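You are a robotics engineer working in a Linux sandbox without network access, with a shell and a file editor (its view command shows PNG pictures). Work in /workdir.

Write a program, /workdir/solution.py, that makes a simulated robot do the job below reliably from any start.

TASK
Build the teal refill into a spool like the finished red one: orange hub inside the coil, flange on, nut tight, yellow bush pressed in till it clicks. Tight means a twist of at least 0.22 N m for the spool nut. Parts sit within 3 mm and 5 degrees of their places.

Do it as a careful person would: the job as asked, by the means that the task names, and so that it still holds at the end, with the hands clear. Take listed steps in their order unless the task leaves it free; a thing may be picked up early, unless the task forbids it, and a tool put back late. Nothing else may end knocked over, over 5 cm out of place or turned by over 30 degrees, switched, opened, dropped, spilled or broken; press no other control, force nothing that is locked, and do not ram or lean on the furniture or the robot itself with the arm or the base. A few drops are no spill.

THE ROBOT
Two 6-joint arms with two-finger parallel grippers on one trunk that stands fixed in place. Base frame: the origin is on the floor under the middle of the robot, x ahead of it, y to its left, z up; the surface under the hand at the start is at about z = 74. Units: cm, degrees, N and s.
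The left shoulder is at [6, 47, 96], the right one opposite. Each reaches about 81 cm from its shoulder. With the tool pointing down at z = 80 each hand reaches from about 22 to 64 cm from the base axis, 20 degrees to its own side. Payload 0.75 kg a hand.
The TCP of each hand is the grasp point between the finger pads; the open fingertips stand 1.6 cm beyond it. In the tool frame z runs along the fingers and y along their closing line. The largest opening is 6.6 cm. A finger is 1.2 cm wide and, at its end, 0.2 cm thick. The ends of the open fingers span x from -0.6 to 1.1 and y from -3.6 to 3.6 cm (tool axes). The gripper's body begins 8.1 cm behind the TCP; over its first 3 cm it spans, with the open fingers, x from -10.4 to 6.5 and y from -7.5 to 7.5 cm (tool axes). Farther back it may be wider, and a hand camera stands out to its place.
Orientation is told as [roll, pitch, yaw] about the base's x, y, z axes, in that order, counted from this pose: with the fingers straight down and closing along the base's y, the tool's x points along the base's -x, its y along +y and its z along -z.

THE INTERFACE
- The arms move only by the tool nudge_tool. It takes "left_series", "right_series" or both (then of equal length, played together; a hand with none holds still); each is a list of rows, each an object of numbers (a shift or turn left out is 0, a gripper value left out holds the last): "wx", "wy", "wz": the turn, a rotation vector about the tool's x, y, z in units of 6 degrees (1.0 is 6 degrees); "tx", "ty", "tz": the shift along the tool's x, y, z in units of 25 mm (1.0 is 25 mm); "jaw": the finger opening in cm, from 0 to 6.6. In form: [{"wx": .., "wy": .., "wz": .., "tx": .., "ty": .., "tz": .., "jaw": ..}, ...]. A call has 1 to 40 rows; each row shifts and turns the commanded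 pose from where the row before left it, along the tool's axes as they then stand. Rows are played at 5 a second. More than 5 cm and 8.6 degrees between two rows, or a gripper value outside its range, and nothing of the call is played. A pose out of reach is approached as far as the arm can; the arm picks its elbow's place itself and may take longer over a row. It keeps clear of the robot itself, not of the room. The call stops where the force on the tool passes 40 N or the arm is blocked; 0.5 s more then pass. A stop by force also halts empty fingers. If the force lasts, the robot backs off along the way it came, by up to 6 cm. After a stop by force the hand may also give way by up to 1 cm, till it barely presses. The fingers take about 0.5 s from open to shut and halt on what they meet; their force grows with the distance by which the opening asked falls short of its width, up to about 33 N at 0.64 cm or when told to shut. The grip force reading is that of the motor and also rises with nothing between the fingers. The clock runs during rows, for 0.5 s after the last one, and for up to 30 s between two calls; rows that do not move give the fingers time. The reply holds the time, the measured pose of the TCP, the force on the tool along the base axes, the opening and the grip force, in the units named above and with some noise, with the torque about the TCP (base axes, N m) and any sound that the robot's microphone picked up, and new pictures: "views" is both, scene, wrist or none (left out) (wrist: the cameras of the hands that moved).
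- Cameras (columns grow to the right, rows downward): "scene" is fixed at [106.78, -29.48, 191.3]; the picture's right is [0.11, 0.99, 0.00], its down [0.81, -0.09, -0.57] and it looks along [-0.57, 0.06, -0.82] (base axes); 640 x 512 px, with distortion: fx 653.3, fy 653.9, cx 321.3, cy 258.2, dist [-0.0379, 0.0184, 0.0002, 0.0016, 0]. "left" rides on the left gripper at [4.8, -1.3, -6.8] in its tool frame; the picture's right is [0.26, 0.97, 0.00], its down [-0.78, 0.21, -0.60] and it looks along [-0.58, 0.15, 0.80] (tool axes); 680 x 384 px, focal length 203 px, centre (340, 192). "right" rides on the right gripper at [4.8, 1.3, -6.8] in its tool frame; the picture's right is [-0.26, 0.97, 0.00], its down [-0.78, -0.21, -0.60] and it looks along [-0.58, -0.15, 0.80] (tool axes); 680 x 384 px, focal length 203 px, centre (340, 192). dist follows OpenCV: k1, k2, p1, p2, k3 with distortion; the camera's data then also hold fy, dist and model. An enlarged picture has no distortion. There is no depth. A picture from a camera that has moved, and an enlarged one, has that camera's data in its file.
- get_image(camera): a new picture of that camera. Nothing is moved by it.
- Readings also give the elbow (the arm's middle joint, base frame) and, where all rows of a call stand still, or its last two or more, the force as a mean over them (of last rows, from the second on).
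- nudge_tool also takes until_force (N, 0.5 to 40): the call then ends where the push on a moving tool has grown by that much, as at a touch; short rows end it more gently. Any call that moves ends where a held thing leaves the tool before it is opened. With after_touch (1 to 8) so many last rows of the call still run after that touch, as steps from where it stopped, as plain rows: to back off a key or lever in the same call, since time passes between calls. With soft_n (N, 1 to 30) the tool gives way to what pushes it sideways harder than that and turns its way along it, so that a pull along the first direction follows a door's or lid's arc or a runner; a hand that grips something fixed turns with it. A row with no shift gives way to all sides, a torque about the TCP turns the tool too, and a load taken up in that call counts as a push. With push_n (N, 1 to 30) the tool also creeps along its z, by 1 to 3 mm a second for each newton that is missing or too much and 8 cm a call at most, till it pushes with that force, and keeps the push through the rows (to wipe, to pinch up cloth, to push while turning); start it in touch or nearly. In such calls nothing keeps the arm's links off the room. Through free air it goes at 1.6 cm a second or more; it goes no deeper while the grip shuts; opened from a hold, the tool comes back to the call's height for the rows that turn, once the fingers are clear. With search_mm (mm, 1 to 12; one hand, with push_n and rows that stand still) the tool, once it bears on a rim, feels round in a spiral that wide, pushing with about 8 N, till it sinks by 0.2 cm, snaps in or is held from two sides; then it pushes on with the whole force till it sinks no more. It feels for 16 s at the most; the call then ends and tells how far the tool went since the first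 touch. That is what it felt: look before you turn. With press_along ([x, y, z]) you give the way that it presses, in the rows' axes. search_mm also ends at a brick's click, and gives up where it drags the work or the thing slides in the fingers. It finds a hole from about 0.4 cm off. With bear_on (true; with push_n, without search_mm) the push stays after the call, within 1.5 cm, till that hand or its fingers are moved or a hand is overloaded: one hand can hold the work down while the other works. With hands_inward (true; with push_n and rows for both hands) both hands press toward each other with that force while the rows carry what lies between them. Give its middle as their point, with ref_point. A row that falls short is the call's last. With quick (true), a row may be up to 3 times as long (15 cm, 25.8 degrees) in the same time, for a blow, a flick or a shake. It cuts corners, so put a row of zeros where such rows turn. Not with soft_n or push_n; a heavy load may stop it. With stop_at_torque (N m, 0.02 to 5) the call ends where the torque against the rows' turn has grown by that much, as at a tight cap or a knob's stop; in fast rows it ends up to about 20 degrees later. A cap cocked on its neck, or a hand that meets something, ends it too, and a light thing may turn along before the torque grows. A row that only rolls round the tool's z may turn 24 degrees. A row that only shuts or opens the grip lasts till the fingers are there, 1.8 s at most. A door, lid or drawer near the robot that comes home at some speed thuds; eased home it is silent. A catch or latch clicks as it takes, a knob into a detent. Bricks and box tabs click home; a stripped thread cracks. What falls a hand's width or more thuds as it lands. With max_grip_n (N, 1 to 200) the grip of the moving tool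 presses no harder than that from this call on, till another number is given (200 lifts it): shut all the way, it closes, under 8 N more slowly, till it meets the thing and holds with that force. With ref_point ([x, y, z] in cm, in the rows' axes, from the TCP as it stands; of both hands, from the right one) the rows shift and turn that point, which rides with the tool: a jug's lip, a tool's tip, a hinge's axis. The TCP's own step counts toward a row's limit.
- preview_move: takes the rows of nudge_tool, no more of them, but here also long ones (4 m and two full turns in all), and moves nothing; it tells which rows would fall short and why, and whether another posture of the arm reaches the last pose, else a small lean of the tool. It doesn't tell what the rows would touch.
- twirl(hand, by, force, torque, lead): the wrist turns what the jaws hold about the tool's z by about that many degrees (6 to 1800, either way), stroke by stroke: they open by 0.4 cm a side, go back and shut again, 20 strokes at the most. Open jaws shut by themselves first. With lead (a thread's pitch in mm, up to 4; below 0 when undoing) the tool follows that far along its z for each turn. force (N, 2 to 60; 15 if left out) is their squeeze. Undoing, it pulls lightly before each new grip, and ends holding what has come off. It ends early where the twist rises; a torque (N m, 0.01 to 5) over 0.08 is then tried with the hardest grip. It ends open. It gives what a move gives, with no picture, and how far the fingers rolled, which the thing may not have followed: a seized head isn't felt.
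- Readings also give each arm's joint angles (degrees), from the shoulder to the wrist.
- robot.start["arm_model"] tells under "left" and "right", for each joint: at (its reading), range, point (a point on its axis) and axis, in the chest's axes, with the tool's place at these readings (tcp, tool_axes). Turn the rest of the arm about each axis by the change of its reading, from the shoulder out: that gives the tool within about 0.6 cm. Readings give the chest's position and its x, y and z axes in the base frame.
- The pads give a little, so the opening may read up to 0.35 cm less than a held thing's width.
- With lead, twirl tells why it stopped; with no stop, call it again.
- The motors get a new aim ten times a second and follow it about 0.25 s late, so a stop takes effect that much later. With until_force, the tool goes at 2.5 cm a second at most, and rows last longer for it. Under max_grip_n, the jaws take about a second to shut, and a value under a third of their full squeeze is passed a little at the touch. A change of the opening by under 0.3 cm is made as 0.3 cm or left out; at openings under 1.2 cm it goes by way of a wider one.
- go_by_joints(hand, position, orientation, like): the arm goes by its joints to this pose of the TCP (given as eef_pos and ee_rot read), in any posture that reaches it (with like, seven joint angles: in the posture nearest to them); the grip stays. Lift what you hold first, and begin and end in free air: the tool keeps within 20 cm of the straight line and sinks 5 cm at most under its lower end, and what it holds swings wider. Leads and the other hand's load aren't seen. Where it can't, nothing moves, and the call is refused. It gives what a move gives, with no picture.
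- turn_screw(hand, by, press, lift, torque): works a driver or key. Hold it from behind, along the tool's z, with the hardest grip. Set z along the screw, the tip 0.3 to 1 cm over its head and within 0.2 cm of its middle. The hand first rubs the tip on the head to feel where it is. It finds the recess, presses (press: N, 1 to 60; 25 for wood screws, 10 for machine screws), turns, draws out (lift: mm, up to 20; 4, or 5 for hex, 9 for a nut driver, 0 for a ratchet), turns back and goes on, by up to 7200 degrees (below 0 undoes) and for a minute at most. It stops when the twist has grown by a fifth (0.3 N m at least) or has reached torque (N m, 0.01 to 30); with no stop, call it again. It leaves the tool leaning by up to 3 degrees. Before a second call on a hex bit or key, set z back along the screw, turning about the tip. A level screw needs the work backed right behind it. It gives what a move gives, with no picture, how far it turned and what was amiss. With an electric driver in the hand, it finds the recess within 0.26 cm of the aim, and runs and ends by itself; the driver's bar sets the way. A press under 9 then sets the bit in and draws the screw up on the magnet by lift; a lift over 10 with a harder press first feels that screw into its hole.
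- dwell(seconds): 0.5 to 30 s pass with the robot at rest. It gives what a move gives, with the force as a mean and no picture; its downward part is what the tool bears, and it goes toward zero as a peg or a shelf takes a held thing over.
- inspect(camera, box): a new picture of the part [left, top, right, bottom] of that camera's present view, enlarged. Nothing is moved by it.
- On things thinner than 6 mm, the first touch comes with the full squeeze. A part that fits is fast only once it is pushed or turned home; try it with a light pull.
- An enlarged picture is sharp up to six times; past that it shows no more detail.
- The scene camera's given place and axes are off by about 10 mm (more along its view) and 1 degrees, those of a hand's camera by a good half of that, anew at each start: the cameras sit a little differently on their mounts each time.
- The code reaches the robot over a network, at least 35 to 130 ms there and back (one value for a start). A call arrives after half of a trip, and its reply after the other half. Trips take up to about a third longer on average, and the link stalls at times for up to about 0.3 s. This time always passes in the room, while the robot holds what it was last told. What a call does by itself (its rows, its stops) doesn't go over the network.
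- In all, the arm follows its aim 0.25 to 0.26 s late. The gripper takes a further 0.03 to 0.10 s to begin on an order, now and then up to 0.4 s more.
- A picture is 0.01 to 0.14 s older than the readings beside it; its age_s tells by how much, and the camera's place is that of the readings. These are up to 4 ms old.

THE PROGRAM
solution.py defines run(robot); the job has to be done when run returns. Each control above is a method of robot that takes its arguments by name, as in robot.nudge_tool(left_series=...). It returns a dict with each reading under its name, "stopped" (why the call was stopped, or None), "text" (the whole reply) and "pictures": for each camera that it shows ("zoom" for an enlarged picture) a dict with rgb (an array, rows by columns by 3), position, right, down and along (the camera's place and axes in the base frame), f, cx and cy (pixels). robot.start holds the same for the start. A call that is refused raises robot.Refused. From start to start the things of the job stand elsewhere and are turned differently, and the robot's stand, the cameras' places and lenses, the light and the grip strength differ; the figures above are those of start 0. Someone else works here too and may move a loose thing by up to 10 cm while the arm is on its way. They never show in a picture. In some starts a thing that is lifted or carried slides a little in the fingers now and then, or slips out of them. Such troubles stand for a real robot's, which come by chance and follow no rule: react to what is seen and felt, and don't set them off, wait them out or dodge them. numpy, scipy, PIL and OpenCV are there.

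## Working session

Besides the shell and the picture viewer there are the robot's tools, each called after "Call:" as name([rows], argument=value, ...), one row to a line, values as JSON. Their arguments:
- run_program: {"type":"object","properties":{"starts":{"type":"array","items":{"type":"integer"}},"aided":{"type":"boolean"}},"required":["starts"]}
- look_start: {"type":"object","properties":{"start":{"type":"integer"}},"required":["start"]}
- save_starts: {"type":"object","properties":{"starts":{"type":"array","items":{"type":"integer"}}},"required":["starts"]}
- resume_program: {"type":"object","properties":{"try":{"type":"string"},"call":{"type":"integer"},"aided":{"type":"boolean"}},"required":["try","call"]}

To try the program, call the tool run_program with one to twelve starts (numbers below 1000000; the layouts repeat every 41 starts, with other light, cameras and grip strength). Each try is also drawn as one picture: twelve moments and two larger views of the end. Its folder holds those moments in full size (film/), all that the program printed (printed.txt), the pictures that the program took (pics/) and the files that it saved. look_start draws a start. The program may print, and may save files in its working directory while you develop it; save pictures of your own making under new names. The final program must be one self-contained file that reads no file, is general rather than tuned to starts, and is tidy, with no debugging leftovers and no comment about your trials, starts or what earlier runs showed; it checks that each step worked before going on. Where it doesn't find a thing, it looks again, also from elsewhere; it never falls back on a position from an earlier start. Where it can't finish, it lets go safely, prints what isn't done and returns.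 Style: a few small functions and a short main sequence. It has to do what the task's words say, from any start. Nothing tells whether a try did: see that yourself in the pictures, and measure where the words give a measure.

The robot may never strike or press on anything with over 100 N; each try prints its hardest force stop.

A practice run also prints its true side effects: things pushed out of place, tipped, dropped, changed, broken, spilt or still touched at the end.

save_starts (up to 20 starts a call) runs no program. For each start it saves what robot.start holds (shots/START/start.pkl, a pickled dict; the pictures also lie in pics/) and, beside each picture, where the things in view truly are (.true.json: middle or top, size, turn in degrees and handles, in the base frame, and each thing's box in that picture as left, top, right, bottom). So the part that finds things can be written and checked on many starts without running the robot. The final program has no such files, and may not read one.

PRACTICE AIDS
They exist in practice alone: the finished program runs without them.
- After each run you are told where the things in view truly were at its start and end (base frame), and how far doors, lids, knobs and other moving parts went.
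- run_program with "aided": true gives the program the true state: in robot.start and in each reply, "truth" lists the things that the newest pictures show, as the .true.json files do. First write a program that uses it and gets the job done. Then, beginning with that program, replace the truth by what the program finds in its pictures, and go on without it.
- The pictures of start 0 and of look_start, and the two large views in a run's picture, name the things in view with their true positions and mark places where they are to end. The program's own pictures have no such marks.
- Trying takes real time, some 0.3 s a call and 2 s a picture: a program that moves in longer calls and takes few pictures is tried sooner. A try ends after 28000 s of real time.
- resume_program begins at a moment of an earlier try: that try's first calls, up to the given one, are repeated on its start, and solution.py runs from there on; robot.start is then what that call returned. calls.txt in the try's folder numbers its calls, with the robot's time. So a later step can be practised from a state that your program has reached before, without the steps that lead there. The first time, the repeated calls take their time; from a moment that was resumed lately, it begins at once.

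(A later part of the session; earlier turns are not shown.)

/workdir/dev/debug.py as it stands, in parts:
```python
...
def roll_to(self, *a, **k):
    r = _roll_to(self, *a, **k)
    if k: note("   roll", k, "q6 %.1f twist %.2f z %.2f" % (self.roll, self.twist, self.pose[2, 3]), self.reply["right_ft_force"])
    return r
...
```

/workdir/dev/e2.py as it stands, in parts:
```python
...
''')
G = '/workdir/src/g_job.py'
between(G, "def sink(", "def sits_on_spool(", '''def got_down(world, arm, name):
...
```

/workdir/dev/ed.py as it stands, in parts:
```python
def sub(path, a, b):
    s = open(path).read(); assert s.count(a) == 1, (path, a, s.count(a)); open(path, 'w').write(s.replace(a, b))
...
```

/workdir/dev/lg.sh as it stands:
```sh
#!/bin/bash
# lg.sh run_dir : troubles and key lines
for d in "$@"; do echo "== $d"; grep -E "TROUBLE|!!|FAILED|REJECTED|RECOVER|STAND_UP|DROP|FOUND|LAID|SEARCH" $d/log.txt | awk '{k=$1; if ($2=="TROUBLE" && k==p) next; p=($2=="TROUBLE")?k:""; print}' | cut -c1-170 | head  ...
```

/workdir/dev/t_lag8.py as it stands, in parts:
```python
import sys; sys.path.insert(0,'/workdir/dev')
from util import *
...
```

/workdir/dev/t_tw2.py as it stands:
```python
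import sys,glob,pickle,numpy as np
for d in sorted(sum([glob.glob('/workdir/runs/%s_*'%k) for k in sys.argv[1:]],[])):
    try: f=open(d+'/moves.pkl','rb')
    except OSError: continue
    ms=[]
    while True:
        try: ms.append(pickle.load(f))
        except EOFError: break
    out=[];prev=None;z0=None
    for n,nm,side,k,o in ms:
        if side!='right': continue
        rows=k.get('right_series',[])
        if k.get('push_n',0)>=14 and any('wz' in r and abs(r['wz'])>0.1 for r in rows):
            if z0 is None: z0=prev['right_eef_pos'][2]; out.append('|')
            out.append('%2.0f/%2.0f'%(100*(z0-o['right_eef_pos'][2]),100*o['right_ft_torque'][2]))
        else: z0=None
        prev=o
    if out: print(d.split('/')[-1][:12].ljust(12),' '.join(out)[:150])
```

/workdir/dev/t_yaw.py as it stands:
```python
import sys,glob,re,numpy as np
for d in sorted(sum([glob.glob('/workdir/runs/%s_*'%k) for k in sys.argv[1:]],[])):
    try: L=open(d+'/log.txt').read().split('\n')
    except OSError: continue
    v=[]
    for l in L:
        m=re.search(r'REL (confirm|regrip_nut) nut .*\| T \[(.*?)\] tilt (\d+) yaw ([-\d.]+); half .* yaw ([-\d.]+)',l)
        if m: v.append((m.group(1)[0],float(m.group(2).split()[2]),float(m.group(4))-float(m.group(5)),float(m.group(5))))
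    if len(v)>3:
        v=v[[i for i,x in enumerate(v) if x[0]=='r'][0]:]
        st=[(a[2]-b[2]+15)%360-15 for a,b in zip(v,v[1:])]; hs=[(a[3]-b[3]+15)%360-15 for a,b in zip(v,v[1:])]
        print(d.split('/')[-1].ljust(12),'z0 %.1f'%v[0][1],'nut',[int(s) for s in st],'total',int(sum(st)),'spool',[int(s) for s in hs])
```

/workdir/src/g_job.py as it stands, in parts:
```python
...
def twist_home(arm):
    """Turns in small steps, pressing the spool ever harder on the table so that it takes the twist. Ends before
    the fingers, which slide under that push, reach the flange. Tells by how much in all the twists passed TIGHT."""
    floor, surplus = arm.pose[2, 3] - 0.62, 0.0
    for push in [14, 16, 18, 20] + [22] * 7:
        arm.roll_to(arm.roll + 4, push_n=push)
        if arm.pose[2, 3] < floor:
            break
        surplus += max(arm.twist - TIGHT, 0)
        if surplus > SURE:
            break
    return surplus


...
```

```bash
cd /workdir && N=9 dev/lg.sh runs/030_*; python3 dev/t_tw.py 030; python3 dev/t_tw2.py 030; python3 dev/t_yaw.py 030
```

```text
== runs/030_start13
[31] TROUBLE in pick the coil is not where it was
[31] RECOVER coil False
[35] SEARCH coil
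[401]   !! nudge_tool {'push_n': 25}  ['heard: snap']
  twists: | 0.01 | -0.02 | 0.13 | 0.46 | -0.08 0.06 0.36 0.21 0.22 | -0.06 0.00 0.17 0.43 0.31 0.50 | -0.09 0.03 0.29 0.40 0.26 0.43 | 0.02 0.33 0.40 0.43 0.33 0.48 
== runs/030_start17
[447]   !! nudge_tool {'push_n': 5, 'search_mm': 4}  ['the right tool went since the first touch: [0.16, -0.21, -0.14]']
[488]   !! nudge_tool {'push_n': 25}  ['heard: snap']
  twists: | 0.03 | 0.11 | 0.10 | 0.33 | 0.02 0.28 0.34 0.35 0.39 0.36 0.54 
== runs/030_start3
[134]   !! nudge_tool {'push_n': 5, 'search_mm': 4} stopped in row 6 (right hand): it sank and bears again, or is held from two sides; the commanded pose is now t ['the r
[181]       REJECTED right half
[334]   !! nudge_tool {'push_n': 20}  ['heard: snap']
  twists: | 0.19 | 0.09 | 0.02 | 0.34 | -0.03 0.01 0.27 0.28 | 0.44 | 0.15 0.26 0.52 0.38 0.34 0.34 | 0.10 0.40 0.36 0.30 0.30 0.64 
== runs/030_start6
[171]   !! nudge_tool {'push_n': 5, 'search_mm': 4} stopped in row 6 (right hand): it sank and bears again, or is held from two sides; the commanded pose is now t ['the r
[177]       REJECTED right coil
[199]       REJECTED right half
[225]       REJECTED right half
[228]       REJECTED right half
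[363]   !! nudge_tool {'push_n': 5, 'search_mm': 4}  ['the right tool went since the first touch: [0.02, 0.04, -0.04]']
[402]   !! nudge_tool {'push_n': 12}  ['heard: snap']
  twists: | 0.12 | 0.01 | 0.19 | 0.25 | -0.07 0.09 0.36 0.30 0.41 0.57 | -0.04 0.05 0.17 0.16 0.28 | 0.35 | 0.19 0.32 0.40 0.42 0.30 0.48 
030_start13  R44 gf31 -0.46(0.01) -0.63(-0.01) -0.55(0.13) -0.38(0.45) H5:-0.69(0.36) H6:-0.65(0.47) H6:-0.63(0.42) H6:-0.52(0.47)
030_start17  R54 gf32 -0.33(0.03) -0.32(0.10) -0.60(0.08) -0.33(0.33) H7:-0.43(0.50)
030_start3   R33 gf30 -0.54(0.19) -0.42(0.09) -0.72(0.03) -0.33(0.34) H4:-0.62(0.29) -0.59(0.43) H6:-0.65(0.52) H6:-0.54(0.63)
030_start6   R46 gf31 -0.33(0.13) -0.67(0.01) -0.51(0.19) -0.62(0.26) H6:-0.64(0.56) H5:-0.68(0.28) -0.45(0.35) H6:-0.28(0.48)
030_start13  | 14/-8 28/ 6 41/36 50/21 69/21 | 14/-6 28/ 0 36/16 54/41 59/30 65/47 | 13/-9 27/ 3 39/28 47/39 54/25 63/42 | 17/ 2 19/32 21/39 25/43 34/33 52/47
030_start17  |  5/ 0 10/27 13/33 17/35 18/39 22/35 43/50
030_start3   | 26/-3 34/ 2 44/28 62/29 | 14/15 13/26 19/52 23/39 37/35 65/35 | 16/11 18/39 19/37 27/31 36/30 54/63
030_start6   |  7/-6 21/ 9 33/36 40/30 51/40 64/56 |  6/-4 21/ 5 39/17 49/16 68/28 |  6/20  8/33 10/40 12/42 22/31 28/48
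030_start13  z0 6.4 nut [306, 324, 303, 151, 0, 1, 1, 1] total 1087 spool [3, 3, -1, 173, 8, 13, 12, 22]
030_start17  z0 6.4 nut [331, 307, 320, 141, 2] total 1101 spool [2, 2, 3, 162, 25]
030_start3   z0 6.4 nut [302, 323, 300, 158, 0, 1, 2, 0] total 1086 spool [1, 2, 5, 166, 6, 295, 20, 22]
030_start6   z0 6.4 nut [306, 317, 304, 155, 3, 0, 0, 2] total 1087 spool [1, 8, 0, 169, 9, 8, 281, 24]
```

```bash
cd /workdir && awk -F'[][]' '$2>=155 && $2<=230' runs/030_start6/log.txt | cut -c1-200 | grep -v "^\[[0-9]*\] GOT_DOWN" | head -70
```

```text
[155]    fit066 wrist half sh1.00 n62 b1.00 reach0.4 d[-0.02  0.    0.05] tilt[ 0.31 -0.  ]
[157]    fit067 wrist flange sh0.98 n237 b0.95 reach0.7 d[ 0.01 -0.    0.  ] tilt[-0.33  0.18]
[157]   REL carry_to_spool flange [0.17 0.01 9.59] [-0.41  0.13] | T [0.2  0.   9.64] tilt 0 yaw 156.0; half [47.3, -30.4] yaw -88.0
[157] LOWER right flange
[159]    fit068 wrist flange sh0.98 n237 b0.95 reach0.7 d[ 0. -0. -0.] tilt[-0.27  0.06]
[160]    fit069 wrist coil sh0.00 n0 b0.00 reach0.6 d[ 0.22 -0.13 -0.22] tilt[0.44 0.78]
[161]    fit070 wrist half sh0.86 n50 b0.86 reach0.6 d[0.   0.01 0.  ] tilt[ 0.1  -0.64]
[165]    settle 3: [ 0.09  0.05 -0.11] -> [-0.07 -0.03  0.07] [-0.1  0.1 -0.2]
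[170]    fit071 wrist flange sh0.99 n240 b1.00 reach0.7 d[-0.03 -0.01  0.01] tilt[-0.71  0.04]
[170]   REL got_down flange [ 0.41 -0.11  5.68] [-0.78 -0.02] | T [ 0.4  -0.2   5.64] tilt 1 yaw 158.0; half [47.3, -30.4] yaw -88.0
[171]   !! nudge_tool {'push_n': 5, 'search_mm': 4} stopped in row 6 (right hand): it sank and bears again, or is held from two sides; the commanded pose is now t ['the right tool went since the first
[173]    fit072 wrist flange sh0.89 n170 b0.62 reach0.7 d[-0.03 -0.01  0.03] tilt[-0.4  -0.23]
[173]   REL got_down flange [ 1.57 -0.3   4.06] [-0.47 -0.28] | T [0.2  0.   4.04] tilt 1 yaw 160.0; half [48.7, -30.7] yaw -87.0
[173]   REL lower flange [ 1.57 -0.3   4.06] [-0.47 -0.28] | T [0.2  0.   4.04] tilt 1 yaw 160.0; half [48.7, -30.7] yaw -87.0
[177]    fit073 wrist coil sh0.49 n142 b0.18 reach2.1 d[ 0.91 -0.39  2.34] tilt[0.03 0.13]
[177]       REJECTED right coil
[178]    fit074 wrist half sh0.90 n56 b0.92 reach2.1 d[ 1.43 -0.21  0.01] tilt[ 0.4  -0.05]
[179]    fit075 wrist flange sh0.97 n253 b1.00 reach1.1 d[-1.4   0.27 -0.05] tilt[0.02 0.26]
[179]   REL confirm flange [ 0.21 -0.03  3.98] [-0.06  0.15] | T [0.2  0.   4.04] tilt 0 yaw 160.0; half [48.7, -30.7] yaw -87.0
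[179] PUT_ON nut
[179] PICK right nut (np.float64(-32.06578677728916), 28, 0)
[182]    fit076 wrist nut sh0.74 n132 b0.89 reach2.8 d[-0.41  0.09  0.04] tilt[0.65 1.02]
[184]    fit077 wrist nut sh0.58 n104 b0.69 reach0.5 d[-0.03  0.03 -0.03] tilt[0.2  0.25]
[185]    settle 1: [-0.09 -0.14 -0.13] -> [-0.04 -0.06  0.2 ] [0.3 0.1 0.3]
[187]    fit078 wrist nut sh0.68 n108 b0.76 reach0.4 d[0.02 0.03 0.01] tilt[-0.12  0.21]
[190]    settle 3: [0.08 0.15 0.16] -> [-0.02  0.08 -0.01] [ 0.4 -0.4  0.1]
[193]    fit079 wrist nut sh0.75 n115 b0.93 reach1.1 d[ 0.1  -0.09  0.02] tilt[-0.64  0.17]
[195]    fit080 wrist nut sh0.77 n118 b0.87 reach0.7 d[-0.01  0.01  0.  ] tilt[-0.48  0.37]
[195] CARRY_TO_SPOOL right nut
[197]    fit081 wrist nut sh0.69 n106 b0.71 reach0.7 d[-0.   -0.01 -0.  ] tilt[ 1.71 -0.42]
[198]    fit082 wrist flange sh0.91 n210 b1.00 reach1.5 d[0.07 0.07 0.03] tilt[0.15 0.4 ]
[199]    fit083 wrist half sh0.63 n50 b0.58 reach0.6 d[-0.37  0.15  0.48] tilt[ 1.62 -2.53]
[199]       REJECTED right half
[201]    fit084 wrist nut sh0.63 n97 b0.65 reach0.7 d[-0.    0.01  0.  ] tilt[-0.45  0.37]
[201]   REL carry_to_spool nut [-0.08  0.1   9.14] [-0.52  0.31] | T [-0.1  0.1  9.2] tilt 0 yaw -123.0; half [48.7, -30.7] yaw -87.0
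[201] LOWER right nut
[203]    fit085 wrist nut sh0.64 n99 b0.64 reach0.7 d[ 0.01 -0.   -0.  ] tilt[ 0.19 -0.05]
[204]    fit086 wrist flange sh0.93 n202 b1.00 reach0.6 d[ 0.05 -0.05  0.05] tilt[-0.    0.31]
[205]    fit087 wrist half sh0.00 n0 b0.00 reach0.6 d[0. 0. 0.] tilt[0.07 0.06]
[209]    settle 2: [-0.06 -0.17 -0.04] -> [-0.01  0.04  0.17] [-0.  -0.9 -0.7]
[215]    fit088 wrist nut sh0.71 n109 b0.76 reach0.7 d[-0.02  0.01  0.01] tilt[ 0.15 -0.16]
[215]   REL got_down nut [0.06 0.04 6.52] [ 0.08 -0.23] | T [0.  0.  6.6] tilt 1 yaw -124.0; half [48.8, -30.7] yaw -87.0
[215]   REL lower nut [0.06 0.04 6.52] [ 0.08 -0.23] | T [0.  0.  6.6] tilt 1 yaw -124.0; half [48.8, -30.7] yaw -87.0
[219]    fit089 wrist flange sh0.93 n170 b0.38 reach1.7 d[ 0.14 -0.02 -0.02] tilt[0.13 0.37]
[220]    fit090 wrist half sh0.51 n27 b0.54 reach0.7 d[-0.78  0.26  0.94] tilt[-0.68 -1.05]
[221]    fit091 wrist nut sh0.67 n108 b0.84 reach1.2 d[-0.16 -0.   -0.2 ] tilt[0.65 0.92]
[221]   REL confirm nut [-0.07  0.03  6.33] [0.57 0.82] | T [0.  0.  6.4] tilt 0 yaw -124.0; half [48.8, -30.7] yaw -87.0
[221] TIGHTEN nut
[224]    fit092 wrist flange sh0.97 n193 b0.00 reach1.0 d[ 0.11 -0.13 -0.02] tilt[-0.24  0.17]
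[225]    fit093 wrist half sh0.46 n51 b1.00 reach0.7 d[-1.21 -0.22  3.3 ] tilt[-0.54 -0.8 ]
[225]       REJECTED right half
[227]    fit094 wrist flange sh0.96 n184 b0.00 reach0.4 d[-0.   -0.01 -0.03] tilt[-0.01  0.35]
[228]    fit095 wrist half sh0.51 n50 b1.00 reach0.7 d[-1.21 -0.06  2.63] tilt[ 0.31 -0.98]
[228]       REJECTED right half
[228] REGRIP_NUT right
[230]    fit096 wrist flange sh0.96 n184 b0.00 reach1.4 d[0.07 0.02 0.01] tilt[ 0.35 -0.04]
```

```bash
cd /workdir && for r in 021 022 023 026 030; do for d in runs/${r}_*; do echo -n "$(basename $d) search:$(grep -c search_mm $d/log.txt) rej:$(grep -c REJECTED $d/log.txt) settle:$(grep -o 'settle [0-9]*' $d/log.txt | awk '{s+=$2;n++} END{printf "%.1f",s/n}') | "; done; echo; done
```

```text
021_start0 search:1 rej:0 settle:2.0 | 021_start10 search:4 rej:0 settle:2.4 | 021_start4 search:5 rej:0 settle:2.1 | 021_start7 search:1 rej:1 settle:2.4 | 021_start8 search:1 rej:0 settle:2.0 | 021_start9 search:0 rej:1 settle:2.6 | 
022_start11 search:1 rej:0 settle:1.7 | 022_start12 search:0 rej:0 settle:1.7 | 022_start13 search:1 rej:0 settle:1.3 | 022_start14 search:0 rej:0 settle:2.5 | 022_start15 search:0 rej:1 settle:1.8 | 022_start16 search:0 rej:1 settle:2.0 | 
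023_start17 search:1 rej:5 settle:2.5 | 023_start18 search:0 rej:1 settle:1.8 | 023_start19 search:2 rej:1 settle:1.8 | 023_start55 search:0 rej:0 settle:2.2 | 
026_start1 search:2 rej:0 settle:1.7 | 026_start18 search:1 rej:1 settle:1.8 | 026_start2 search:0 rej:0 settle:1.6 | 026_start3 search:0 rej:1 settle:1.2 | 
030_start13 search:0 rej:0 settle:1.3 | 030_start17 search:1 rej:0 settle:1.4 | 030_start3 search:1 rej:1 settle:0.7 | 030_start6 search:2 rej:4 settle:1.4 | 
```

Call:
run_program(starts=[41,42,43,45,46,48,49,50], aided=true)

```text
start 41: the program ran to its end; ended at 524 s after 403 calls; force stops 0; side effects: none; picture: runs/031_start41/film.png
truly, at the start (base frame, cm): empty spool half middle [49.3, -26.8, 77.8], turned 91.0 degrees; teal refill coil middle [43.3, -7.7, 75.8], turned -95.0 degrees; orange hub middle [47.6, 7.0, 76.7], turned -90.0 degrees; top flange middle [43.9, -50.5, 74.9], turned -81.0 degrees; spool nut middle [40.3, 7.0, 75.1], turned -90.0 degrees; yellow bush middle [34.9, 7.0, 75.5], turned -90.0 degrees; purple parts tray middle [42.1, 7.0, 74.7], turned -90.0 degrees; finished red spool middle [69.7, -32.9, 78.3], turned -66.0 degrees
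truly, at the end (base frame, cm): empty spool half middle [51.9, -26.0, 77.8], turned -69.0 degrees; teal refill coil middle [51.9, -26.0, 76.2], turned 76.0 degrees; orange hub middle [51.9, -26.0, 77.3], turned 49.0 degrees; top flange middle [51.8, -26.0, 78.9], turned 149.0 degrees; spool nut middle [51.9, -26.0, 80.5], turned 69.0 degrees; yellow bush middle [51.9, -26.0, 81.6], turned -134.0 degrees; purple parts tray middle [42.1, 7.1, 74.7], turned -91.0 degrees

start 42: the program ran to its end; ended at 595 s after 514 calls; force stops 0; side effects: none; picture: runs/031_start42/film.png
truly, at the start (base frame, cm): empty spool half middle [47.5, -23.9, 77.8], turned -85.0 degrees; teal refill coil middle [53.9, -6.6, 75.8], turned -75.0 degrees; orange hub middle [53.2, 12.5, 76.7], turned -81.0 degrees; top flange middle [48.5, -49.1, 74.9], turned 71.0 degrees; spool nut middle [46.0, 11.4, 75.1], turned -81.0 degrees; yellow bush middle [40.6, 10.6, 75.5], turned -81.0 degrees; purple parts tray middle [47.7, 11.7, 74.7], turned -81.0 degrees
truly, at the end (base frame, cm): empty spool half middle [50.7, -21.6, 77.8], turned 97.0 degrees; teal refill coil middle [50.7, -21.6, 76.2], turned 100.0 degrees; orange hub middle [50.6, -21.6, 77.3], turned 39.0 degrees; top flange middle [50.6, -21.5, 78.9], turned -80.0 degrees; spool nut middle [50.7, -21.6, 80.5], turned 43.0 degrees; yellow bush middle [50.7, -21.6, 81.6], turned -126.0 degrees; purple parts tray middle [47.7, 11.7, 74.7], turned -81.0 degrees

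start 43: the program ran to its end; ended at 586 s after 456 calls; force stops 0; side effects: none; picture: runs/031_start43/film.png
truly, at the start (base frame, cm): empty spool half middle [53.5, -32.4, 77.8], turned 97.0 degrees; teal refill coil middle [54.0, -7.7, 75.8], turned 86.0 degrees; orange hub middle [58.4, 7.7, 76.7], turned -84.0 degrees; top flange middle [60.2, -50.0, 74.9], turned -81.0 degrees; spool nut middle [51.2, 7.0, 75.1], turned -84.0 degrees; yellow bush middle [45.8, 6.4, 75.5], turned -84.0 degrees; purple parts tray middle [52.9, 7.2, 74.7], turned -84.0 degrees
truly, at the end (base frame, cm): empty spool half middle [55.2, -31.3, 77.8], turned -89.0 degrees; teal refill coil middle [55.2, -31.3, 76.2], turned -124.0 degrees; orange hub middle [55.3, -31.2, 77.3], turned 31.0 degrees; top flange middle [55.2, -31.2, 78.9], turned 114.0 degrees; spool nut middle [55.2, -31.3, 80.5], turned 31.0 degrees; yellow bush middle [55.2, -31.3, 81.6], turned -140.0 degrees; purple parts tray middle [53.0, 7.2, 74.7], turned -84.0 degrees

start 45: the program ran to its end; ended at 614 s after 506 calls; force stops 0; side effects: none; picture: runs/031_start45/film.png
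truly, at the start (base frame, cm): empty spool half middle [50.0, -29.0, 77.8], turned -113.0 degrees; teal refill coil middle [47.2, -3.8, 75.8], turned 16.0 degrees; orange hub middle [57.9, 12.8, 76.7], turned -86.0 degrees; top flange middle [57.2, -48.8, 74.9], turned 97.0 degrees; spool nut middle [50.6, 12.3, 75.1], turned -86.0 degrees; yellow bush middle [45.2, 12.0, 75.5], turned -86.0 degrees; purple parts tray middle [52.4, 12.5, 74.7], turned -86.0 degrees
truly, at the end (base frame, cm): empty spool half middle [53.0, -28.0, 77.8], turned 62.0 degrees; teal refill coil middle [53.0, -28.0, 76.2], turned 165.0 degrees; orange hub middle [53.1, -27.9, 77.3], turned 29.0 degrees; top flange middle [53.1, -28.0, 78.9], turned -54.0 degrees; spool nut middle [53.0, -28.0, 80.5], turned 12.0 degrees; yellow bush middle [53.0, -28.0, 81.6], turned -88.0 degrees; purple parts tray middle [52.4, 12.4, 74.7], turned -86.0 degrees

start 46: the program ran to its end; ended at 515 s after 435 calls; force stops 0; side effects: none; picture: runs/031_start46/film.png
truly, at the start (base frame, cm): empty spool half middle [49.2, -30.6, 77.8], turned -29.0 degrees; teal refill coil middle [51.3, -11.3, 75.8], turned -82.0 degrees; orange hub middle [48.1, 8.0, 76.7], turned -78.0 degrees; top flange middle [48.7, -50.8, 74.9], turned 22.0 degrees; spool nut middle [41.0, 6.4, 75.1], turned -78.0 degrees; yellow bush middle [35.7, 5.3, 75.5], turned -78.0 degrees; purple parts tray middle [42.7, 6.8, 74.7], turned -78.0 degrees; finished red spool middle [69.6, -36.7, 78.3], turned -96.0 degrees
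truly, at the end (base frame, cm): empty spool half middle [50.8, -30.3, 77.8], turned 110.0 degrees; teal refill coil middle [50.7, -30.3, 76.2], turned 40.0 degrees; orange hub middle [50.7, -30.2, 77.3], turned -3.0 degrees; top flange middle [50.7, -30.2, 78.9], turned -175.0 degrees; spool nut middle [50.8, -30.3, 80.5], turned 27.0 degrees; yellow bush middle [50.8, -30.3, 81.6], turned -118.0 degrees; purple parts tray middle [42.7, 6.7, 74.7], turned -77.0 degrees

start 48: the program ran to its end; ended at 543 s after 460 calls; force stops 0; side effects: none; picture: runs/031_start48/film.png
truly, at the start (base frame, cm): empty spool half middle [49.9, -8.5, 77.8], turned -85.0 degrees; teal refill coil middle [50.6, 11.1, 75.8], turned 31.0 degrees; orange hub middle [58.8, 27.4, 76.7], turned -88.0 degrees; top flange middle [45.6, -27.6, 74.9], turned -56.0 degrees; spool nut middle [51.5, 27.2, 75.1], turned -88.0 degrees; yellow bush middle [46.1, 27.1, 75.5], turned -88.0 degrees; purple parts tray middle [53.3, 27.3, 74.7], turned -88.0 degrees
truly, at the end (base frame, cm): empty spool half middle [48.0, -11.8, 77.8], turned 68.0 degrees; teal refill coil middle [48.0, -11.8, 76.2], turned 158.0 degrees; orange hub middle [48.0, -11.9, 77.3], turned 3.0 degrees; top flange middle [48.0, -11.8, 78.9], turned 132.0 degrees; spool nut middle [48.0, -11.8, 80.5], turned 12.0 degrees; yellow bush middle [48.0, -11.8, 81.6], turned -138.0 degrees; purple parts tray middle [53.3, 27.3, 74.7], turned -88.0 degrees

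start 49: the program ran to its end; ended at 412 s after 343 calls; force stops 0; side effects: none; picture: runs/031_start49/film.png
truly, at the start (base frame, cm): empty spool half middle [43.4, -27.1, 77.8], turned -173.0 degrees; teal refill coil middle [38.3, -7.7, 75.8], turned -101.0 degrees; orange hub middle [48.2, 7.2, 76.7], turned -89.0 degrees; top flange middle [46.1, -52.2, 74.9], turned -1.0 degrees; spool nut middle [40.9, 7.1, 75.1], turned -89.0 degrees; yellow bush middle [35.5, 7.0, 75.5], turned -89.0 degrees; purple parts tray middle [42.7, 7.1, 74.7], turned -89.0 degrees; finished red spool middle [66.3, -38.8, 78.3], turned -81.0 degrees
truly, at the end (base frame, cm): empty spool half middle [44.4, -25.3, 77.8], turned 1.0 degrees; teal refill coil middle [44.4, -25.3, 76.2], turned 50.0 degrees; orange hub middle [44.4, -25.3, 77.3], turned 29.0 degrees; top flange middle [44.3, -25.3, 78.9], turned -151.0 degrees; spool nut middle [44.4, -25.3, 80.5], turned 46.0 degrees; yellow bush middle [44.4, -25.3, 81.6], turned -122.0 degrees; purple parts tray middle [42.7, 7.1, 74.7], turned -89.0 degrees; finished red spool middle [66.3, -38.8, 78.3], turned -81.0 degrees

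start 50: the program ran to its end; ended at 453 s after 359 calls; force stops 0; side effects: none; picture: runs/031_start50/film.png
truly, at the start (base frame, cm): empty spool half middle [46.1, -28.0, 77.8], turned -90.0 degrees; teal refill coil middle [51.3, -10.8, 75.8], turned 132.0 degrees; orange hub middle [48.1, 6.5, 76.7], turned -96.0 degrees; top flange middle [42.9, -50.2, 74.9], turned 171.0 degrees; spool nut middle [40.9, 7.3, 75.1], turned -96.0 degrees; yellow bush middle [35.5, 7.8, 75.5], turned -96.0 degrees; finished red spool middle [66.5, -36.9, 78.3], turned -91.0 degrees; purple parts tray middle [42.7, 7.1, 74.7], turned -96.0 degrees
truly, at the end (base frame, cm): empty spool half middle [48.0, -27.2, 77.8], turned 97.0 degrees; teal refill coil middle [48.0, -27.2, 76.2], turned -56.0 degrees; orange hub middle [48.1, -27.2, 77.3], turned 28.0 degrees; top flange middle [48.1, -27.2, 78.9], turned 21.0 degrees; spool nut middle [48.0, -27.2, 80.5], turned 35.0 degrees; yellow bush middle [48.0, -27.2, 81.6], turned -133.0 degrees; purple parts tray middle [42.7, 7.1, 74.7], turned -96.0 degrees; finished red spool middle [66.5, -36.9, 78.3], turned -91.0 degrees
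```

```bash
cd /workdir && N=9 dev/lg.sh runs/031_* | cut -c1-230; python3 dev/t_tw.py 031; python3 dev/t_yaw.py 031
```

```text
== runs/031_start41
[37]   !! nudge_tool {} stopped in row 6 (right hand): the held thing left the tool; the commanded pose is now the measured one []
[37] TROUBLE in pick the right hand fell short: stopped in row 6 (right hand): the held thing left the tool; the commanded pose is now the measured one
[37] RECOVER coil False
[40] SEARCH coil
[187]   !! nudge_tool {'push_n': 5, 'search_mm': 4} stopped in row 6 (right hand): it sank and bears again, or is held from two sides; the commanded pose is now t ['the r
[233]       REJECTED right half
[238]       REJECTED right half
[241]       REJECTED right half
[392]   !! nudge_tool {'push_n': 12}  ['heard: snap']
  twists: | 0.08 | 0.09 | 0.05 | 0.37 | -0.01 0.05 0.23 0.30 0.25 0.43 | 0.40 | 0.14 0.43 0.39 0.34 0.30 0.44 0.46 | 0.05 0.19 0.33 0.37 0.45 0.39 0.43 
== runs/031_start42
[210] TROUBLE in pick the flange is not where it was
[210] RECOVER flange False
[214] SEARCH flange
[327]       REJECTED right half
[503]   !! nudge_tool {'push_n': 12}  ['heard: snap']
  twists: | 0.07 | 0.10 | 0.10 | 0.37 | 0.04 -0.01 0.13 0.42 0.39 | 0.01 0.18 0.33 0.25 0.36 0.65 
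== runs/031_start43
[404]   !! nudge_tool {'push_n': 5, 'search_mm': 4}  ['the right tool went since the first touch: [0.15, -0.16, -0.05]']
[445]   !! nudge_tool {'push_n': 20}  ['heard: snap']
  twists: | -0.00 | -0.01 | 0.10 | 0.30 | -0.02 0.03 0.27 0.33 0.41 0.49 0.55 
== runs/031_start45
[182]   !! nudge_tool {'push_n': 5, 'search_mm': 4} stopped in row 6 (right hand): it sank and bears again, or is held from two sides; the commanded pose is now t ['the r
[495]   !! nudge_tool {'push_n': 12}  ['heard: snap']
  twists: | 0.01 | 0.14 | -0.00 | 0.29 | -0.04 0.05 0.21 0.28 0.30 0.35 | -0.08 0.02 0.09 0.23 0.28 0.51 | 0.27 | 0.03 0.03 0.09 0.22 0.34 0.48 | -0.05 0.01 0.12 0.25 0.31 0.50 0.49 | 0.19 0.25 0.40 0.44 0.34 0.23 0.45 
== runs/031_start46
[255]   !! nudge_tool {'push_n': 5, 'search_mm': 4}  ['the right tool went since the first touch: [0.24, 0.24, -0.14]']
[424]   !! nudge_tool {'push_n': 20}  ['heard: snap']
  twists: | 0.12 | 0.03 | 0.14 | 0.46 | -0.09 0.09 0.37 0.24 0.36 0.33 0.50 0.43 | 0.03 0.25 0.21 0.44 0.55 0.43 
== runs/031_start48
[449]   !! nudge_tool {'push_n': 12}  ['heard: snap']
  twists: | 0.06 | 0.09 | -0.03 | 0.37 | 0.03 0.27 0.33 0.34 0.39 0.45 0.51 
== runs/031_start49
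[170]   !! nudge_tool {'push_n': 5, 'search_mm': 4} stopped in row 6 (right hand): it sank and bears again, or is held from two sides; the commanded pose is now t ['the r
[332]   !! nudge_tool {'push_n': 12}  ['heard: snap']
  twists: | 0.13 | 0.08 | 0.14 | 0.30 | -0.01 -0.07 0.09 0.28 0.35 0.58 0.62 
== runs/031_start50
[31] TROUBLE in pick the coil is not where it was
[31] RECOVER coil False
[35] SEARCH coil
[348]   !! nudge_tool {'push_n': 20}  ['heard: snap']
  twists: | 0.03 | 0.07 | 0.07 | 0.36 | 0.06 0.17 0.21 0.31 0.32 0.35 0.36 0.52 0.56 
031_start41  R48 gf32 -0.39(0.08) -0.39(0.09) -0.47(0.05) -0.31(0.37) H6:-0.77(0.43) -0.53(0.40) H7:-0.66(0.45) H7:-0.53(0.45)
031_start42  R50 gf32 -0.30(0.05) -0.59(0.12) -0.36(0.11) -0.50(0.39) H5:-0.65(0.44) H6:-0.61(0.66)
031_start43  R50 gf27 -0.30(-0.01) -0.60(0.00) -0.35(0.11) -0.51(0.30) H7:-0.39(0.53)
031_start45  R48 gf31 -0.37(0.01) -0.63(0.12) -0.45(0.00) -0.47(0.28) H6:-0.68(0.34) H6:-0.67(0.48) -0.32(0.26) H6:-0.73(0.46) H7:-0.74(0.47) H7:-0.63(0.44)
031_start46  R47 gf30 -0.52(0.12) -0.32(0.03) -0.52(0.13) -0.27(0.45) H8:-0.77(0.49) H6:-0.38(0.53)
031_start48  R53 gf32 -0.31(0.04) -0.56(0.07) -0.47(-0.04) -0.33(0.37) H7:-0.27(0.50)
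031_start49  R43 gf31 -0.33(0.13) -0.50(0.08) -0.47(0.14) -0.23(0.30) H7:-0.54(0.61)
031_start50  R45 gf32 -0.24(0.03) -0.62(0.06) -0.36(0.08) -0.29(0.35) H9:-0.49(0.54)
031_start41  z0 6.4 nut [303, 319, 305, 156, 1, 0, 2, 1] total 1087 spool [2, 2, 1, 167, 10, 291, 21, 26]
031_start42  z0 6.4 nut [287, 320, 307, 168, 1, 2] total 1085 spool [2, 4, -2, 155, 10, 12]
031_start43  z0 6.4 nut [304, 320, 307, 152, 3] total 1086 spool [0, 4, -1, 167, 16]
031_start45  z0 6.4 nut [291, 317, 305, 185, 2, 0, 0, 1, 1, 0] total 1102 spool [2, 8, 0, 139, 10, 13, 331, 10, 15, 17]
031_start46  z0 6.4 nut [318, 323, 305, 137, 4, 1] total 1088 spool [5, 0, 2, 184, 15, 15]
031_start48  z0 6.4 nut [327, 302, 324, 130, 4] total 1087 spool [2, 6, -1, 175, 25]
031_start49  z0 6.4 nut [309, 311, 306, 157, 4] total 1087 spool [1, 12, -1, 163, 13]
031_start50  z0 6.4 nut [301, 318, 307, 173, 4] total 1103 spool [1, 5, 0, 145, 22]
```

View /workdir/runs/031_start48/film.png

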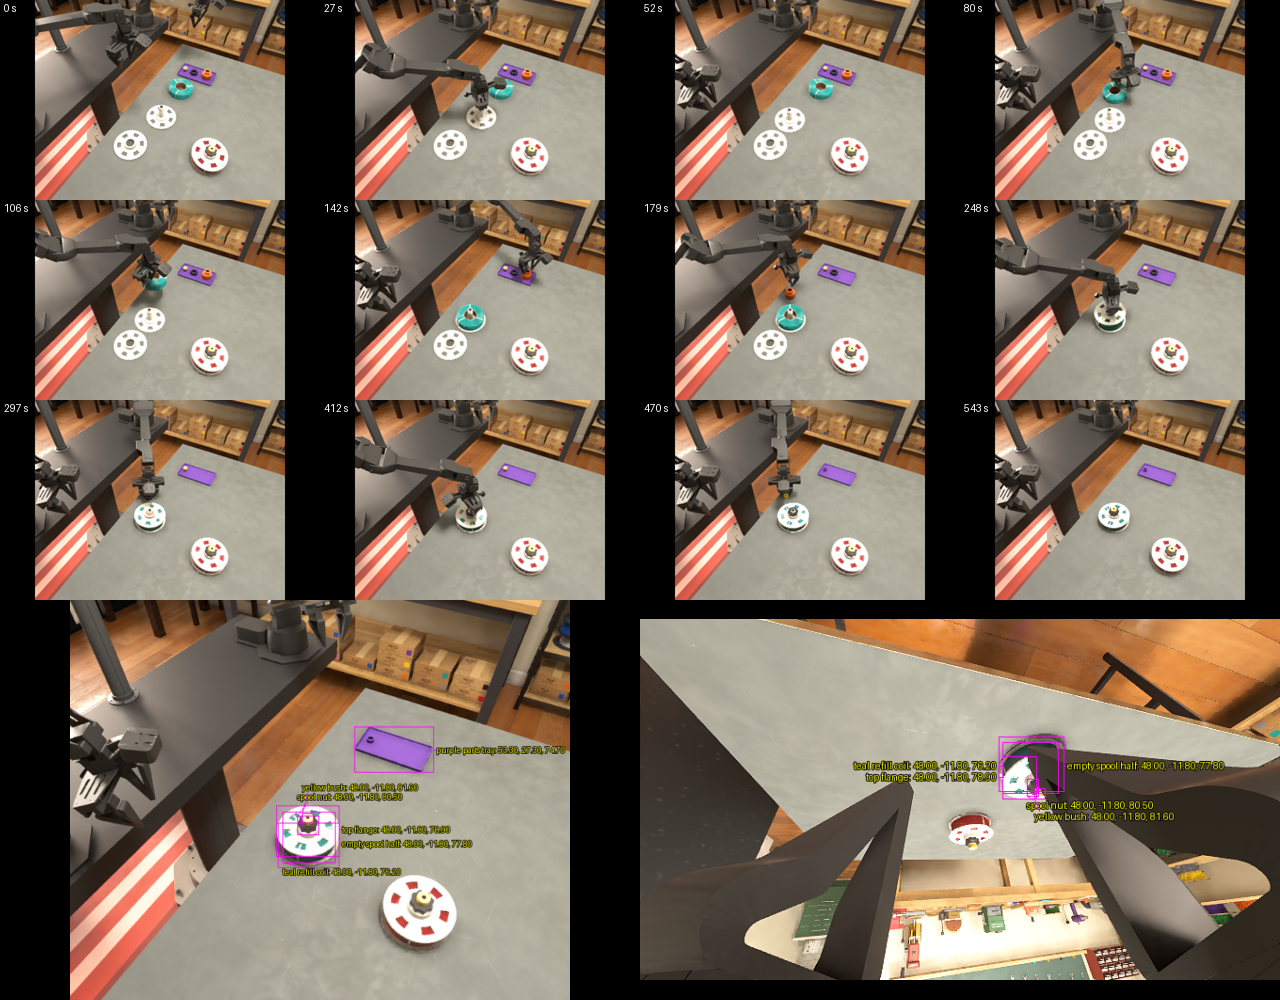

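```bash
cd /workdir && cat > /tmp/e.py <<'E'
import sys; sys.path.insert(0,'/workdir/dev')
from ed import *
sub('src/g_job.py','''    for push in [14, 16, 18, 20] + [22] * 7:
        arm.roll_to(arm.roll + 4, push_n=push)
''','''    for step in range(11):
        arm.roll_to(arm.roll + (4 if step else 12), push_n=min(14 + 2 * step, 22))
''')
E
python3 /tmp/e.py && dev/build.sh abcdefg dev/debug.py
```

```text
(no output)
```

Call:
run_program(starts=[51,52,53,54,56,57,58,59,60,85,88,96], aided=true)

```text
start 51: the program ran to its end; ended at 731 s after 552 calls; force stops 0; side effects: none; picture: runs/032_start51/film.png
truly, at the start (base frame, cm): empty spool half middle [58.8, -29.5, 77.8], turned -179.0 degrees; teal refill coil middle [55.8, -2.5, 75.8], turned 95.0 degrees; orange hub middle [58.1, 11.9, 76.7], turned -94.0 degrees; top flange middle [54.2, -48.1, 74.9], turned -32.0 degrees; spool nut middle [50.8, 12.4, 75.1], turned -94.0 degrees; yellow bush middle [45.4, 12.8, 75.5], turned -94.0 degrees; purple parts tray middle [52.6, 12.3, 74.7], turned -94.0 degrees
truly, at the end (base frame, cm): empty spool half middle [58.5, -31.1, 77.8], turned -33.0 degrees; teal refill coil middle [58.5, -31.1, 76.2], turned -171.0 degrees; orange hub middle [58.5, -31.0, 77.3], turned -37.0 degrees; top flange middle [58.6, -31.1, 78.9], turned 140.0 degrees; spool nut middle [58.5, -31.1, 80.5], turned -22.0 degrees; yellow bush middle [58.5, -31.1, 81.6], turned -140.0 degrees; purple parts tray middle [52.6, 12.3, 74.7], turned -94.0 degrees

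start 52: the program ran to its end; ended at 508 s after 391 calls; force stops 0; side effects: none; picture: runs/032_start52/film.png
truly, at the start (base frame, cm): empty spool half middle [43.3, -27.5, 77.8], turned -174.0 degrees; teal refill coil middle [40.0, -9.5, 75.8], turned 151.0 degrees; orange hub middle [47.6, 7.0, 76.7], turned -90.0 degrees; top flange middle [36.8, -52.3, 74.9], turned 37.0 degrees; spool nut middle [40.3, 7.0, 75.1], turned -90.0 degrees; yellow bush middle [34.9, 7.0, 75.5], turned -90.0 degrees; purple parts tray middle [42.1, 7.0, 74.7], turned -90.0 degrees; finished red spool middle [68.5, -37.0, 78.3], turned -76.0 degrees
truly, at the end (base frame, cm): empty spool half middle [45.8, -27.3, 77.8], turned -7.0 degrees; teal refill coil middle [45.9, -27.3, 76.2], turned -62.0 degrees; orange hub middle [45.8, -27.3, 77.3], turned 3.0 degrees; top flange middle [45.9, -27.3, 78.9], turned -152.0 degrees; spool nut middle [45.8, -27.3, 80.5], turned 26.0 degrees; yellow bush middle [45.8, -27.3, 81.6], turned -127.0 degrees; purple parts tray middle [42.2, 7.1, 74.7], turned -91.0 degrees; finished red spool middle [68.5, -37.0, 78.3], turned -76.0 degrees

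start 53: the program ran to its end; ended at 547 s after 431 calls; force stops 0; side effects: none; picture: runs/032_start53/film.png
truly, at the start (base frame, cm): empty spool half middle [46.4, -32.2, 77.8], turned -72.0 degrees; teal refill coil middle [43.6, -9.9, 75.8], turned -50.0 degrees; orange hub middle [48.8, 7.2, 76.7], turned -88.0 degrees; top flange middle [49.1, -52.2, 74.9], turned 75.0 degrees; spool nut middle [41.5, 7.0, 75.1], turned -88.0 degrees; yellow bush middle [36.1, 6.8, 75.5], turned -88.0 degrees; purple parts tray middle [43.3, 7.0, 74.7], turned -88.0 degrees; finished red spool middle [68.9, -37.9, 78.3], turned -109.0 degrees
truly, at the end (base frame, cm): empty spool half middle [49.3, -31.1, 77.8], turned 87.0 degrees; teal refill coil middle [49.3, -31.1, 76.2], turned 82.0 degrees; orange hub middle [49.3, -31.0, 77.3], turned 12.0 degrees; top flange middle [49.3, -30.9, 78.9], turned -101.0 degrees; spool nut middle [49.3, -31.1, 80.5], turned 21.0 degrees; yellow bush middle [49.3, -31.1, 81.6], turned -136.0 degrees; purple parts tray middle [43.4, 7.0, 74.7], turned -88.0 degrees

start 54: the program ran to its end; ended at 444 s after 380 calls; force stops 0; side effects: none; picture: runs/032_start54/film.png
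truly, at the start (base frame, cm): empty spool half middle [46.7, -32.3, 77.8], turned 162.0 degrees; teal refill coil middle [40.1, -11.4, 75.8], turned 84.0 degrees; orange hub middle [47.8, 7.3, 76.7], turned -82.0 degrees; top flange middle [37.9, -54.4, 74.9], turned -124.0 degrees; spool nut middle [40.6, 6.4, 75.1], turned -82.0 degrees; yellow bush middle [35.2, 5.6, 75.5], turned -82.0 degrees; purple parts tray middle [42.3, 6.6, 74.7], turned -82.0 degrees; finished red spool middle [70.0, -36.5, 78.3], turned -68.0 degrees
truly, at the end (base frame, cm): empty spool half middle [48.5, -31.2, 77.8], turned -39.0 degrees; teal refill coil middle [48.5, -31.2, 76.2], turned -143.0 degrees; orange hub middle [48.6, -31.2, 77.3], turned 11.0 degrees; top flange middle [48.6, -31.2, 78.9], turned 70.0 degrees; spool nut middle [48.5, -31.2, 80.5], turned 34.0 degrees; yellow bush middle [48.5, -31.2, 81.6], turned -126.0 degrees; purple parts tray middle [42.4, 6.5, 74.7], turned -82.0 degrees

start 56: the program ran to its end; ended at 524 s after 437 calls; force stops 0; side effects: none; picture: runs/032_start56/film.png
truly, at the start (base frame, cm): empty spool half middle [56.3, -31.7, 77.8], turned 19.0 degrees; teal refill coil middle [49.9, -11.1, 75.8], turned -171.0 degrees; orange hub middle [57.8, 7.4, 76.7], turned -85.0 degrees; top flange middle [58.2, -54.0, 74.9], turned 160.0 degrees; spool nut middle [50.5, 6.8, 75.1], turned -85.0 degrees; yellow bush middle [45.1, 6.3, 75.5], turned -85.0 degrees; purple parts tray middle [52.3, 6.9, 74.7], turned -85.0 degrees
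truly, at the end (base frame, cm): empty spool half middle [57.6, -27.3, 77.8], turned 172.0 degrees; teal refill coil middle [57.7, -27.3, 76.2], turned -46.0 degrees; orange hub middle [57.6, -27.3, 77.3], turned 23.0 degrees; top flange middle [57.6, -27.3, 78.9], turned 33.0 degrees; spool nut middle [57.6, -27.3, 80.5], turned 4.0 degrees; yellow bush middle [57.6, -27.3, 81.6], turned -118.0 degrees; purple parts tray middle [52.4, 6.9, 74.7], turned -85.0 degrees

start 57: the program ran to its end; ended at 489 s after 392 calls; force stops 0; side effects: none; picture: runs/032_start57/film.png
truly, at the start (base frame, cm): empty spool half middle [53.2, -29.8, 77.8], turned 25.0 degrees; teal refill coil middle [48.4, -12.0, 75.8], turned -178.0 degrees; orange hub middle [54.4, 5.5, 76.7], turned -93.0 degrees; top flange middle [52.9, -52.8, 74.9], turned -26.0 degrees; spool nut middle [47.1, 5.8, 75.1], turned -93.0 degrees; yellow bush middle [41.7, 6.1, 75.5], turned -93.0 degrees; purple parts tray middle [48.9, 5.8, 74.7], turned -93.0 degrees; finished red spool middle [74.3, -39.0, 78.3], turned -105.0 degrees
truly, at the end (base frame, cm): empty spool half middle [54.2, -27.1, 77.8], turned 163.0 degrees; teal refill coil middle [54.3, -27.2, 76.2], turned -57.0 degrees; orange hub middle [54.3, -27.1, 77.3], turned -11.0 degrees; top flange middle [54.4, -27.2, 78.9], turned 141.0 degrees; spool nut middle [54.2, -27.1, 80.5], turned -16.0 degrees; yellow bush middle [54.2, -27.1, 81.6], turned -126.0 degrees; purple parts tray middle [48.9, 5.7, 74.7], turned -93.0 degrees

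start 58: the program ran to its end; ended at 641 s after 507 calls; force stops 0; side effects: none; picture: runs/032_start58/film.png
truly, at the start (base frame, cm): empty spool half middle [50.4, -17.5, 77.8], turned 21.0 degrees; teal refill coil middle [57.7, 1.1, 75.8], turned -173.0 degrees; orange hub middle [57.3, 17.0, 76.7], turned -93.0 degrees; top flange middle [46.0, -40.3, 74.9], turned 67.0 degrees; spool nut middle [50.0, 17.3, 75.1], turned -93.0 degrees; yellow bush middle [44.6, 17.6, 75.5], turned -93.0 degrees; purple parts tray middle [51.8, 17.2, 74.7], turned -93.0 degrees
truly, at the end (base frame, cm): empty spool half middle [52.7, -15.3, 77.8], turned 153.0 degrees; teal refill coil middle [52.7, -15.3, 76.2], turned -73.0 degrees; orange hub middle [52.7, -15.3, 77.3], turned -7.0 degrees; top flange middle [52.7, -15.4, 78.9], turned -134.0 degrees; spool nut middle [52.7, -15.3, 80.5], turned -25.0 degrees; yellow bush middle [52.7, -15.3, 81.6], turned -124.0 degrees; purple parts tray middle [51.8, 17.2, 74.7], turned -93.0 degrees

start 59: the program ran to its end; ended at 481 s after 393 calls; force stops 0; side effects: none; picture: runs/032_start59/film.png
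truly, at the start (base frame, cm): empty spool half middle [51.1, -33.0, 77.8], turned -90.0 degrees; teal refill coil middle [52.3, -15.0, 75.8], turned 172.0 degrees; orange hub middle [53.7, 2.1, 76.7], turned -84.0 degrees; top flange middle [43.3, -54.4, 74.9], turned -74.0 degrees; spool nut middle [46.4, 1.3, 75.1], turned -84.0 degrees; yellow bush middle [41.1, 0.7, 75.5], turned -84.0 degrees; purple parts tray middle [48.2, 1.5, 74.7], turned -84.0 degrees; finished red spool middle [70.9, -42.3, 78.3], turned -67.0 degrees
truly, at the end (base frame, cm): empty spool half middle [52.8, -33.7, 77.8], turned 77.0 degrees; teal refill coil middle [52.8, -33.6, 76.2], turned -38.0 degrees; orange hub middle [52.9, -33.6, 77.3], turned 28.0 degrees; top flange middle [52.9, -33.6, 78.9], turned 131.0 degrees; spool nut middle [52.8, -33.7, 80.5], turned 29.0 degrees; yellow bush middle [52.8, -33.7, 81.6], turned -122.0 degrees; purple parts tray middle [48.2, 1.5, 74.7], turned -84.0 degrees

start 60: the program ran to its end; ended at 556 s after 452 calls; force stops 0; side effects: none; picture: runs/032_start60/film.png
truly, at the start (base frame, cm): empty spool half middle [45.5, -19.7, 77.8], turned 162.0 degrees; teal refill coil middle [50.0, -2.2, 75.8], turned -82.0 degrees; orange hub middle [52.4, 15.9, 76.7], turned -87.0 degrees; top flange middle [52.8, -40.9, 74.9], turned -41.0 degrees; spool nut middle [45.1, 15.6, 75.1], turned -87.0 degrees; yellow bush middle [39.7, 15.3, 75.5], turned -87.0 degrees; purple parts tray middle [46.9, 15.7, 74.7], turned -87.0 degrees
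truly, at the end (base frame, cm): empty spool half middle [47.0, -18.9, 77.8], turned -15.0 degrees; teal refill coil middle [47.0, -18.9, 76.2], turned 85.0 degrees; orange hub middle [47.0, -18.9, 77.3], turned 56.0 degrees; top flange middle [47.0, -18.9, 78.9], turned 155.0 degrees; spool nut middle [47.0, -18.9, 80.5], turned 39.0 degrees; yellow bush middle [47.0, -18.9, 81.6], turned -168.0 degrees; purple parts tray middle [46.9, 15.7, 74.7], turned -87.0 degrees

start 85: the program ran to its end; ended at 542 s after 459 calls; force stops 0; side effects: none; picture: runs/032_start85/film.png
truly, at the start (base frame, cm): empty spool half middle [37.0, -37.8, 77.8], turned 178.0 degrees; teal refill coil middle [44.0, -19.5, 75.8], turned 41.0 degrees; orange hub middle [42.3, -2.5, 76.7], turned -89.0 degrees; top flange middle [38.6, -61.7, 74.9], turned -115.0 degrees; spool nut middle [35.0, -2.7, 75.1], turned -89.0 degrees; yellow bush middle [29.6, -2.9, 75.5], turned -89.0 degrees; purple parts tray middle [36.8, -2.7, 74.7], turned -89.0 degrees; finished red spool middle [62.1, -46.6, 78.3], turned -97.0 degrees
truly, at the end (base frame, cm): empty spool half middle [38.8, -35.5, 77.8], turned -17.0 degrees; teal refill coil middle [38.8, -35.5, 76.2], turned -173.0 degrees; orange hub middle [38.8, -35.4, 77.3], turned 43.0 degrees; top flange middle [38.9, -35.4, 78.9], turned 92.0 degrees; spool nut middle [38.8, -35.5, 80.5], turned 27.0 degrees; yellow bush middle [38.8, -35.5, 81.6], turned -139.0 degrees; purple parts tray middle [36.7, -2.7, 74.7], turned -88.0 degrees; finished red spool middle [62.1, -46.6, 78.3], turned -97.0 degrees

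start 88: the program ran to its end; ended at 443 s after 378 calls; force stops 0; side effects: none; picture: runs/032_start88/film.png
truly, at the start (base frame, cm): empty spool half middle [47.0, -30.2, 77.8], turned -88.0 degrees; teal refill coil middle [37.5, -9.8, 75.8], turned 151.0 degrees; orange hub middle [48.2, 6.7, 76.7], turned -87.0 degrees; top flange middle [49.7, -50.6, 74.9], turned 126.0 degrees; spool nut middle [41.0, 6.4, 75.1], turned -87.0 degrees; yellow bush middle [35.6, 6.1, 75.5], turned -87.0 degrees; purple parts tray middle [42.8, 6.4, 74.7], turned -87.0 degrees; finished red spool middle [69.5, -30.9, 78.3], turned -95.0 degrees
truly, at the end (base frame, cm): empty spool half middle [48.5, -30.7, 77.8], turned 78.0 degrees; teal refill coil middle [48.5, -30.7, 76.2], turned -68.0 degrees; orange hub middle [48.5, -30.7, 77.3], turned 15.0 degrees; top flange middle [48.5, -30.7, 78.9], turned -37.0 degrees; spool nut middle [48.5, -30.7, 80.5], turned 38.0 degrees; yellow bush middle [48.5, -30.7, 81.6], turned -130.0 degrees; purple parts tray middle [42.8, 6.5, 74.7], turned -88.0 degrees

start 96: the program ran to its end; ended at 626 s after 498 calls; force stops 0; side effects: none; picture: runs/032_start96/film.png
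truly, at the start (base frame, cm): empty spool half middle [56.1, -23.0, 77.8], turned -90.0 degrees; teal refill coil middle [52.8, -5.7, 75.8], turned -146.0 degrees; orange hub middle [59.6, 11.1, 76.7], turned -94.0 degrees; top flange middle [50.5, -40.2, 74.9], turned -179.0 degrees; spool nut middle [52.3, 11.5, 75.1], turned -94.0 degrees; yellow bush middle [46.9, 11.9, 75.5], turned -94.0 degrees; purple parts tray middle [54.1, 11.4, 74.7], turned -94.0 degrees
truly, at the end (base frame, cm): empty spool half middle [54.5, -24.1, 77.8], turned 89.0 degrees; teal refill coil middle [54.5, -24.1, 76.2], turned 12.0 degrees; orange hub middle [54.5, -24.1, 77.3], turned 61.0 degrees; top flange middle [54.5, -24.1, 78.9], turned 116.0 degrees; spool nut middle [54.5, -24.1, 80.5], turned 29.0 degrees; yellow bush middle [54.5, -24.1, 81.6], turned -141.0 degrees; purple parts tray middle [54.1, 11.4, 74.7], turned -94.0 degrees
```

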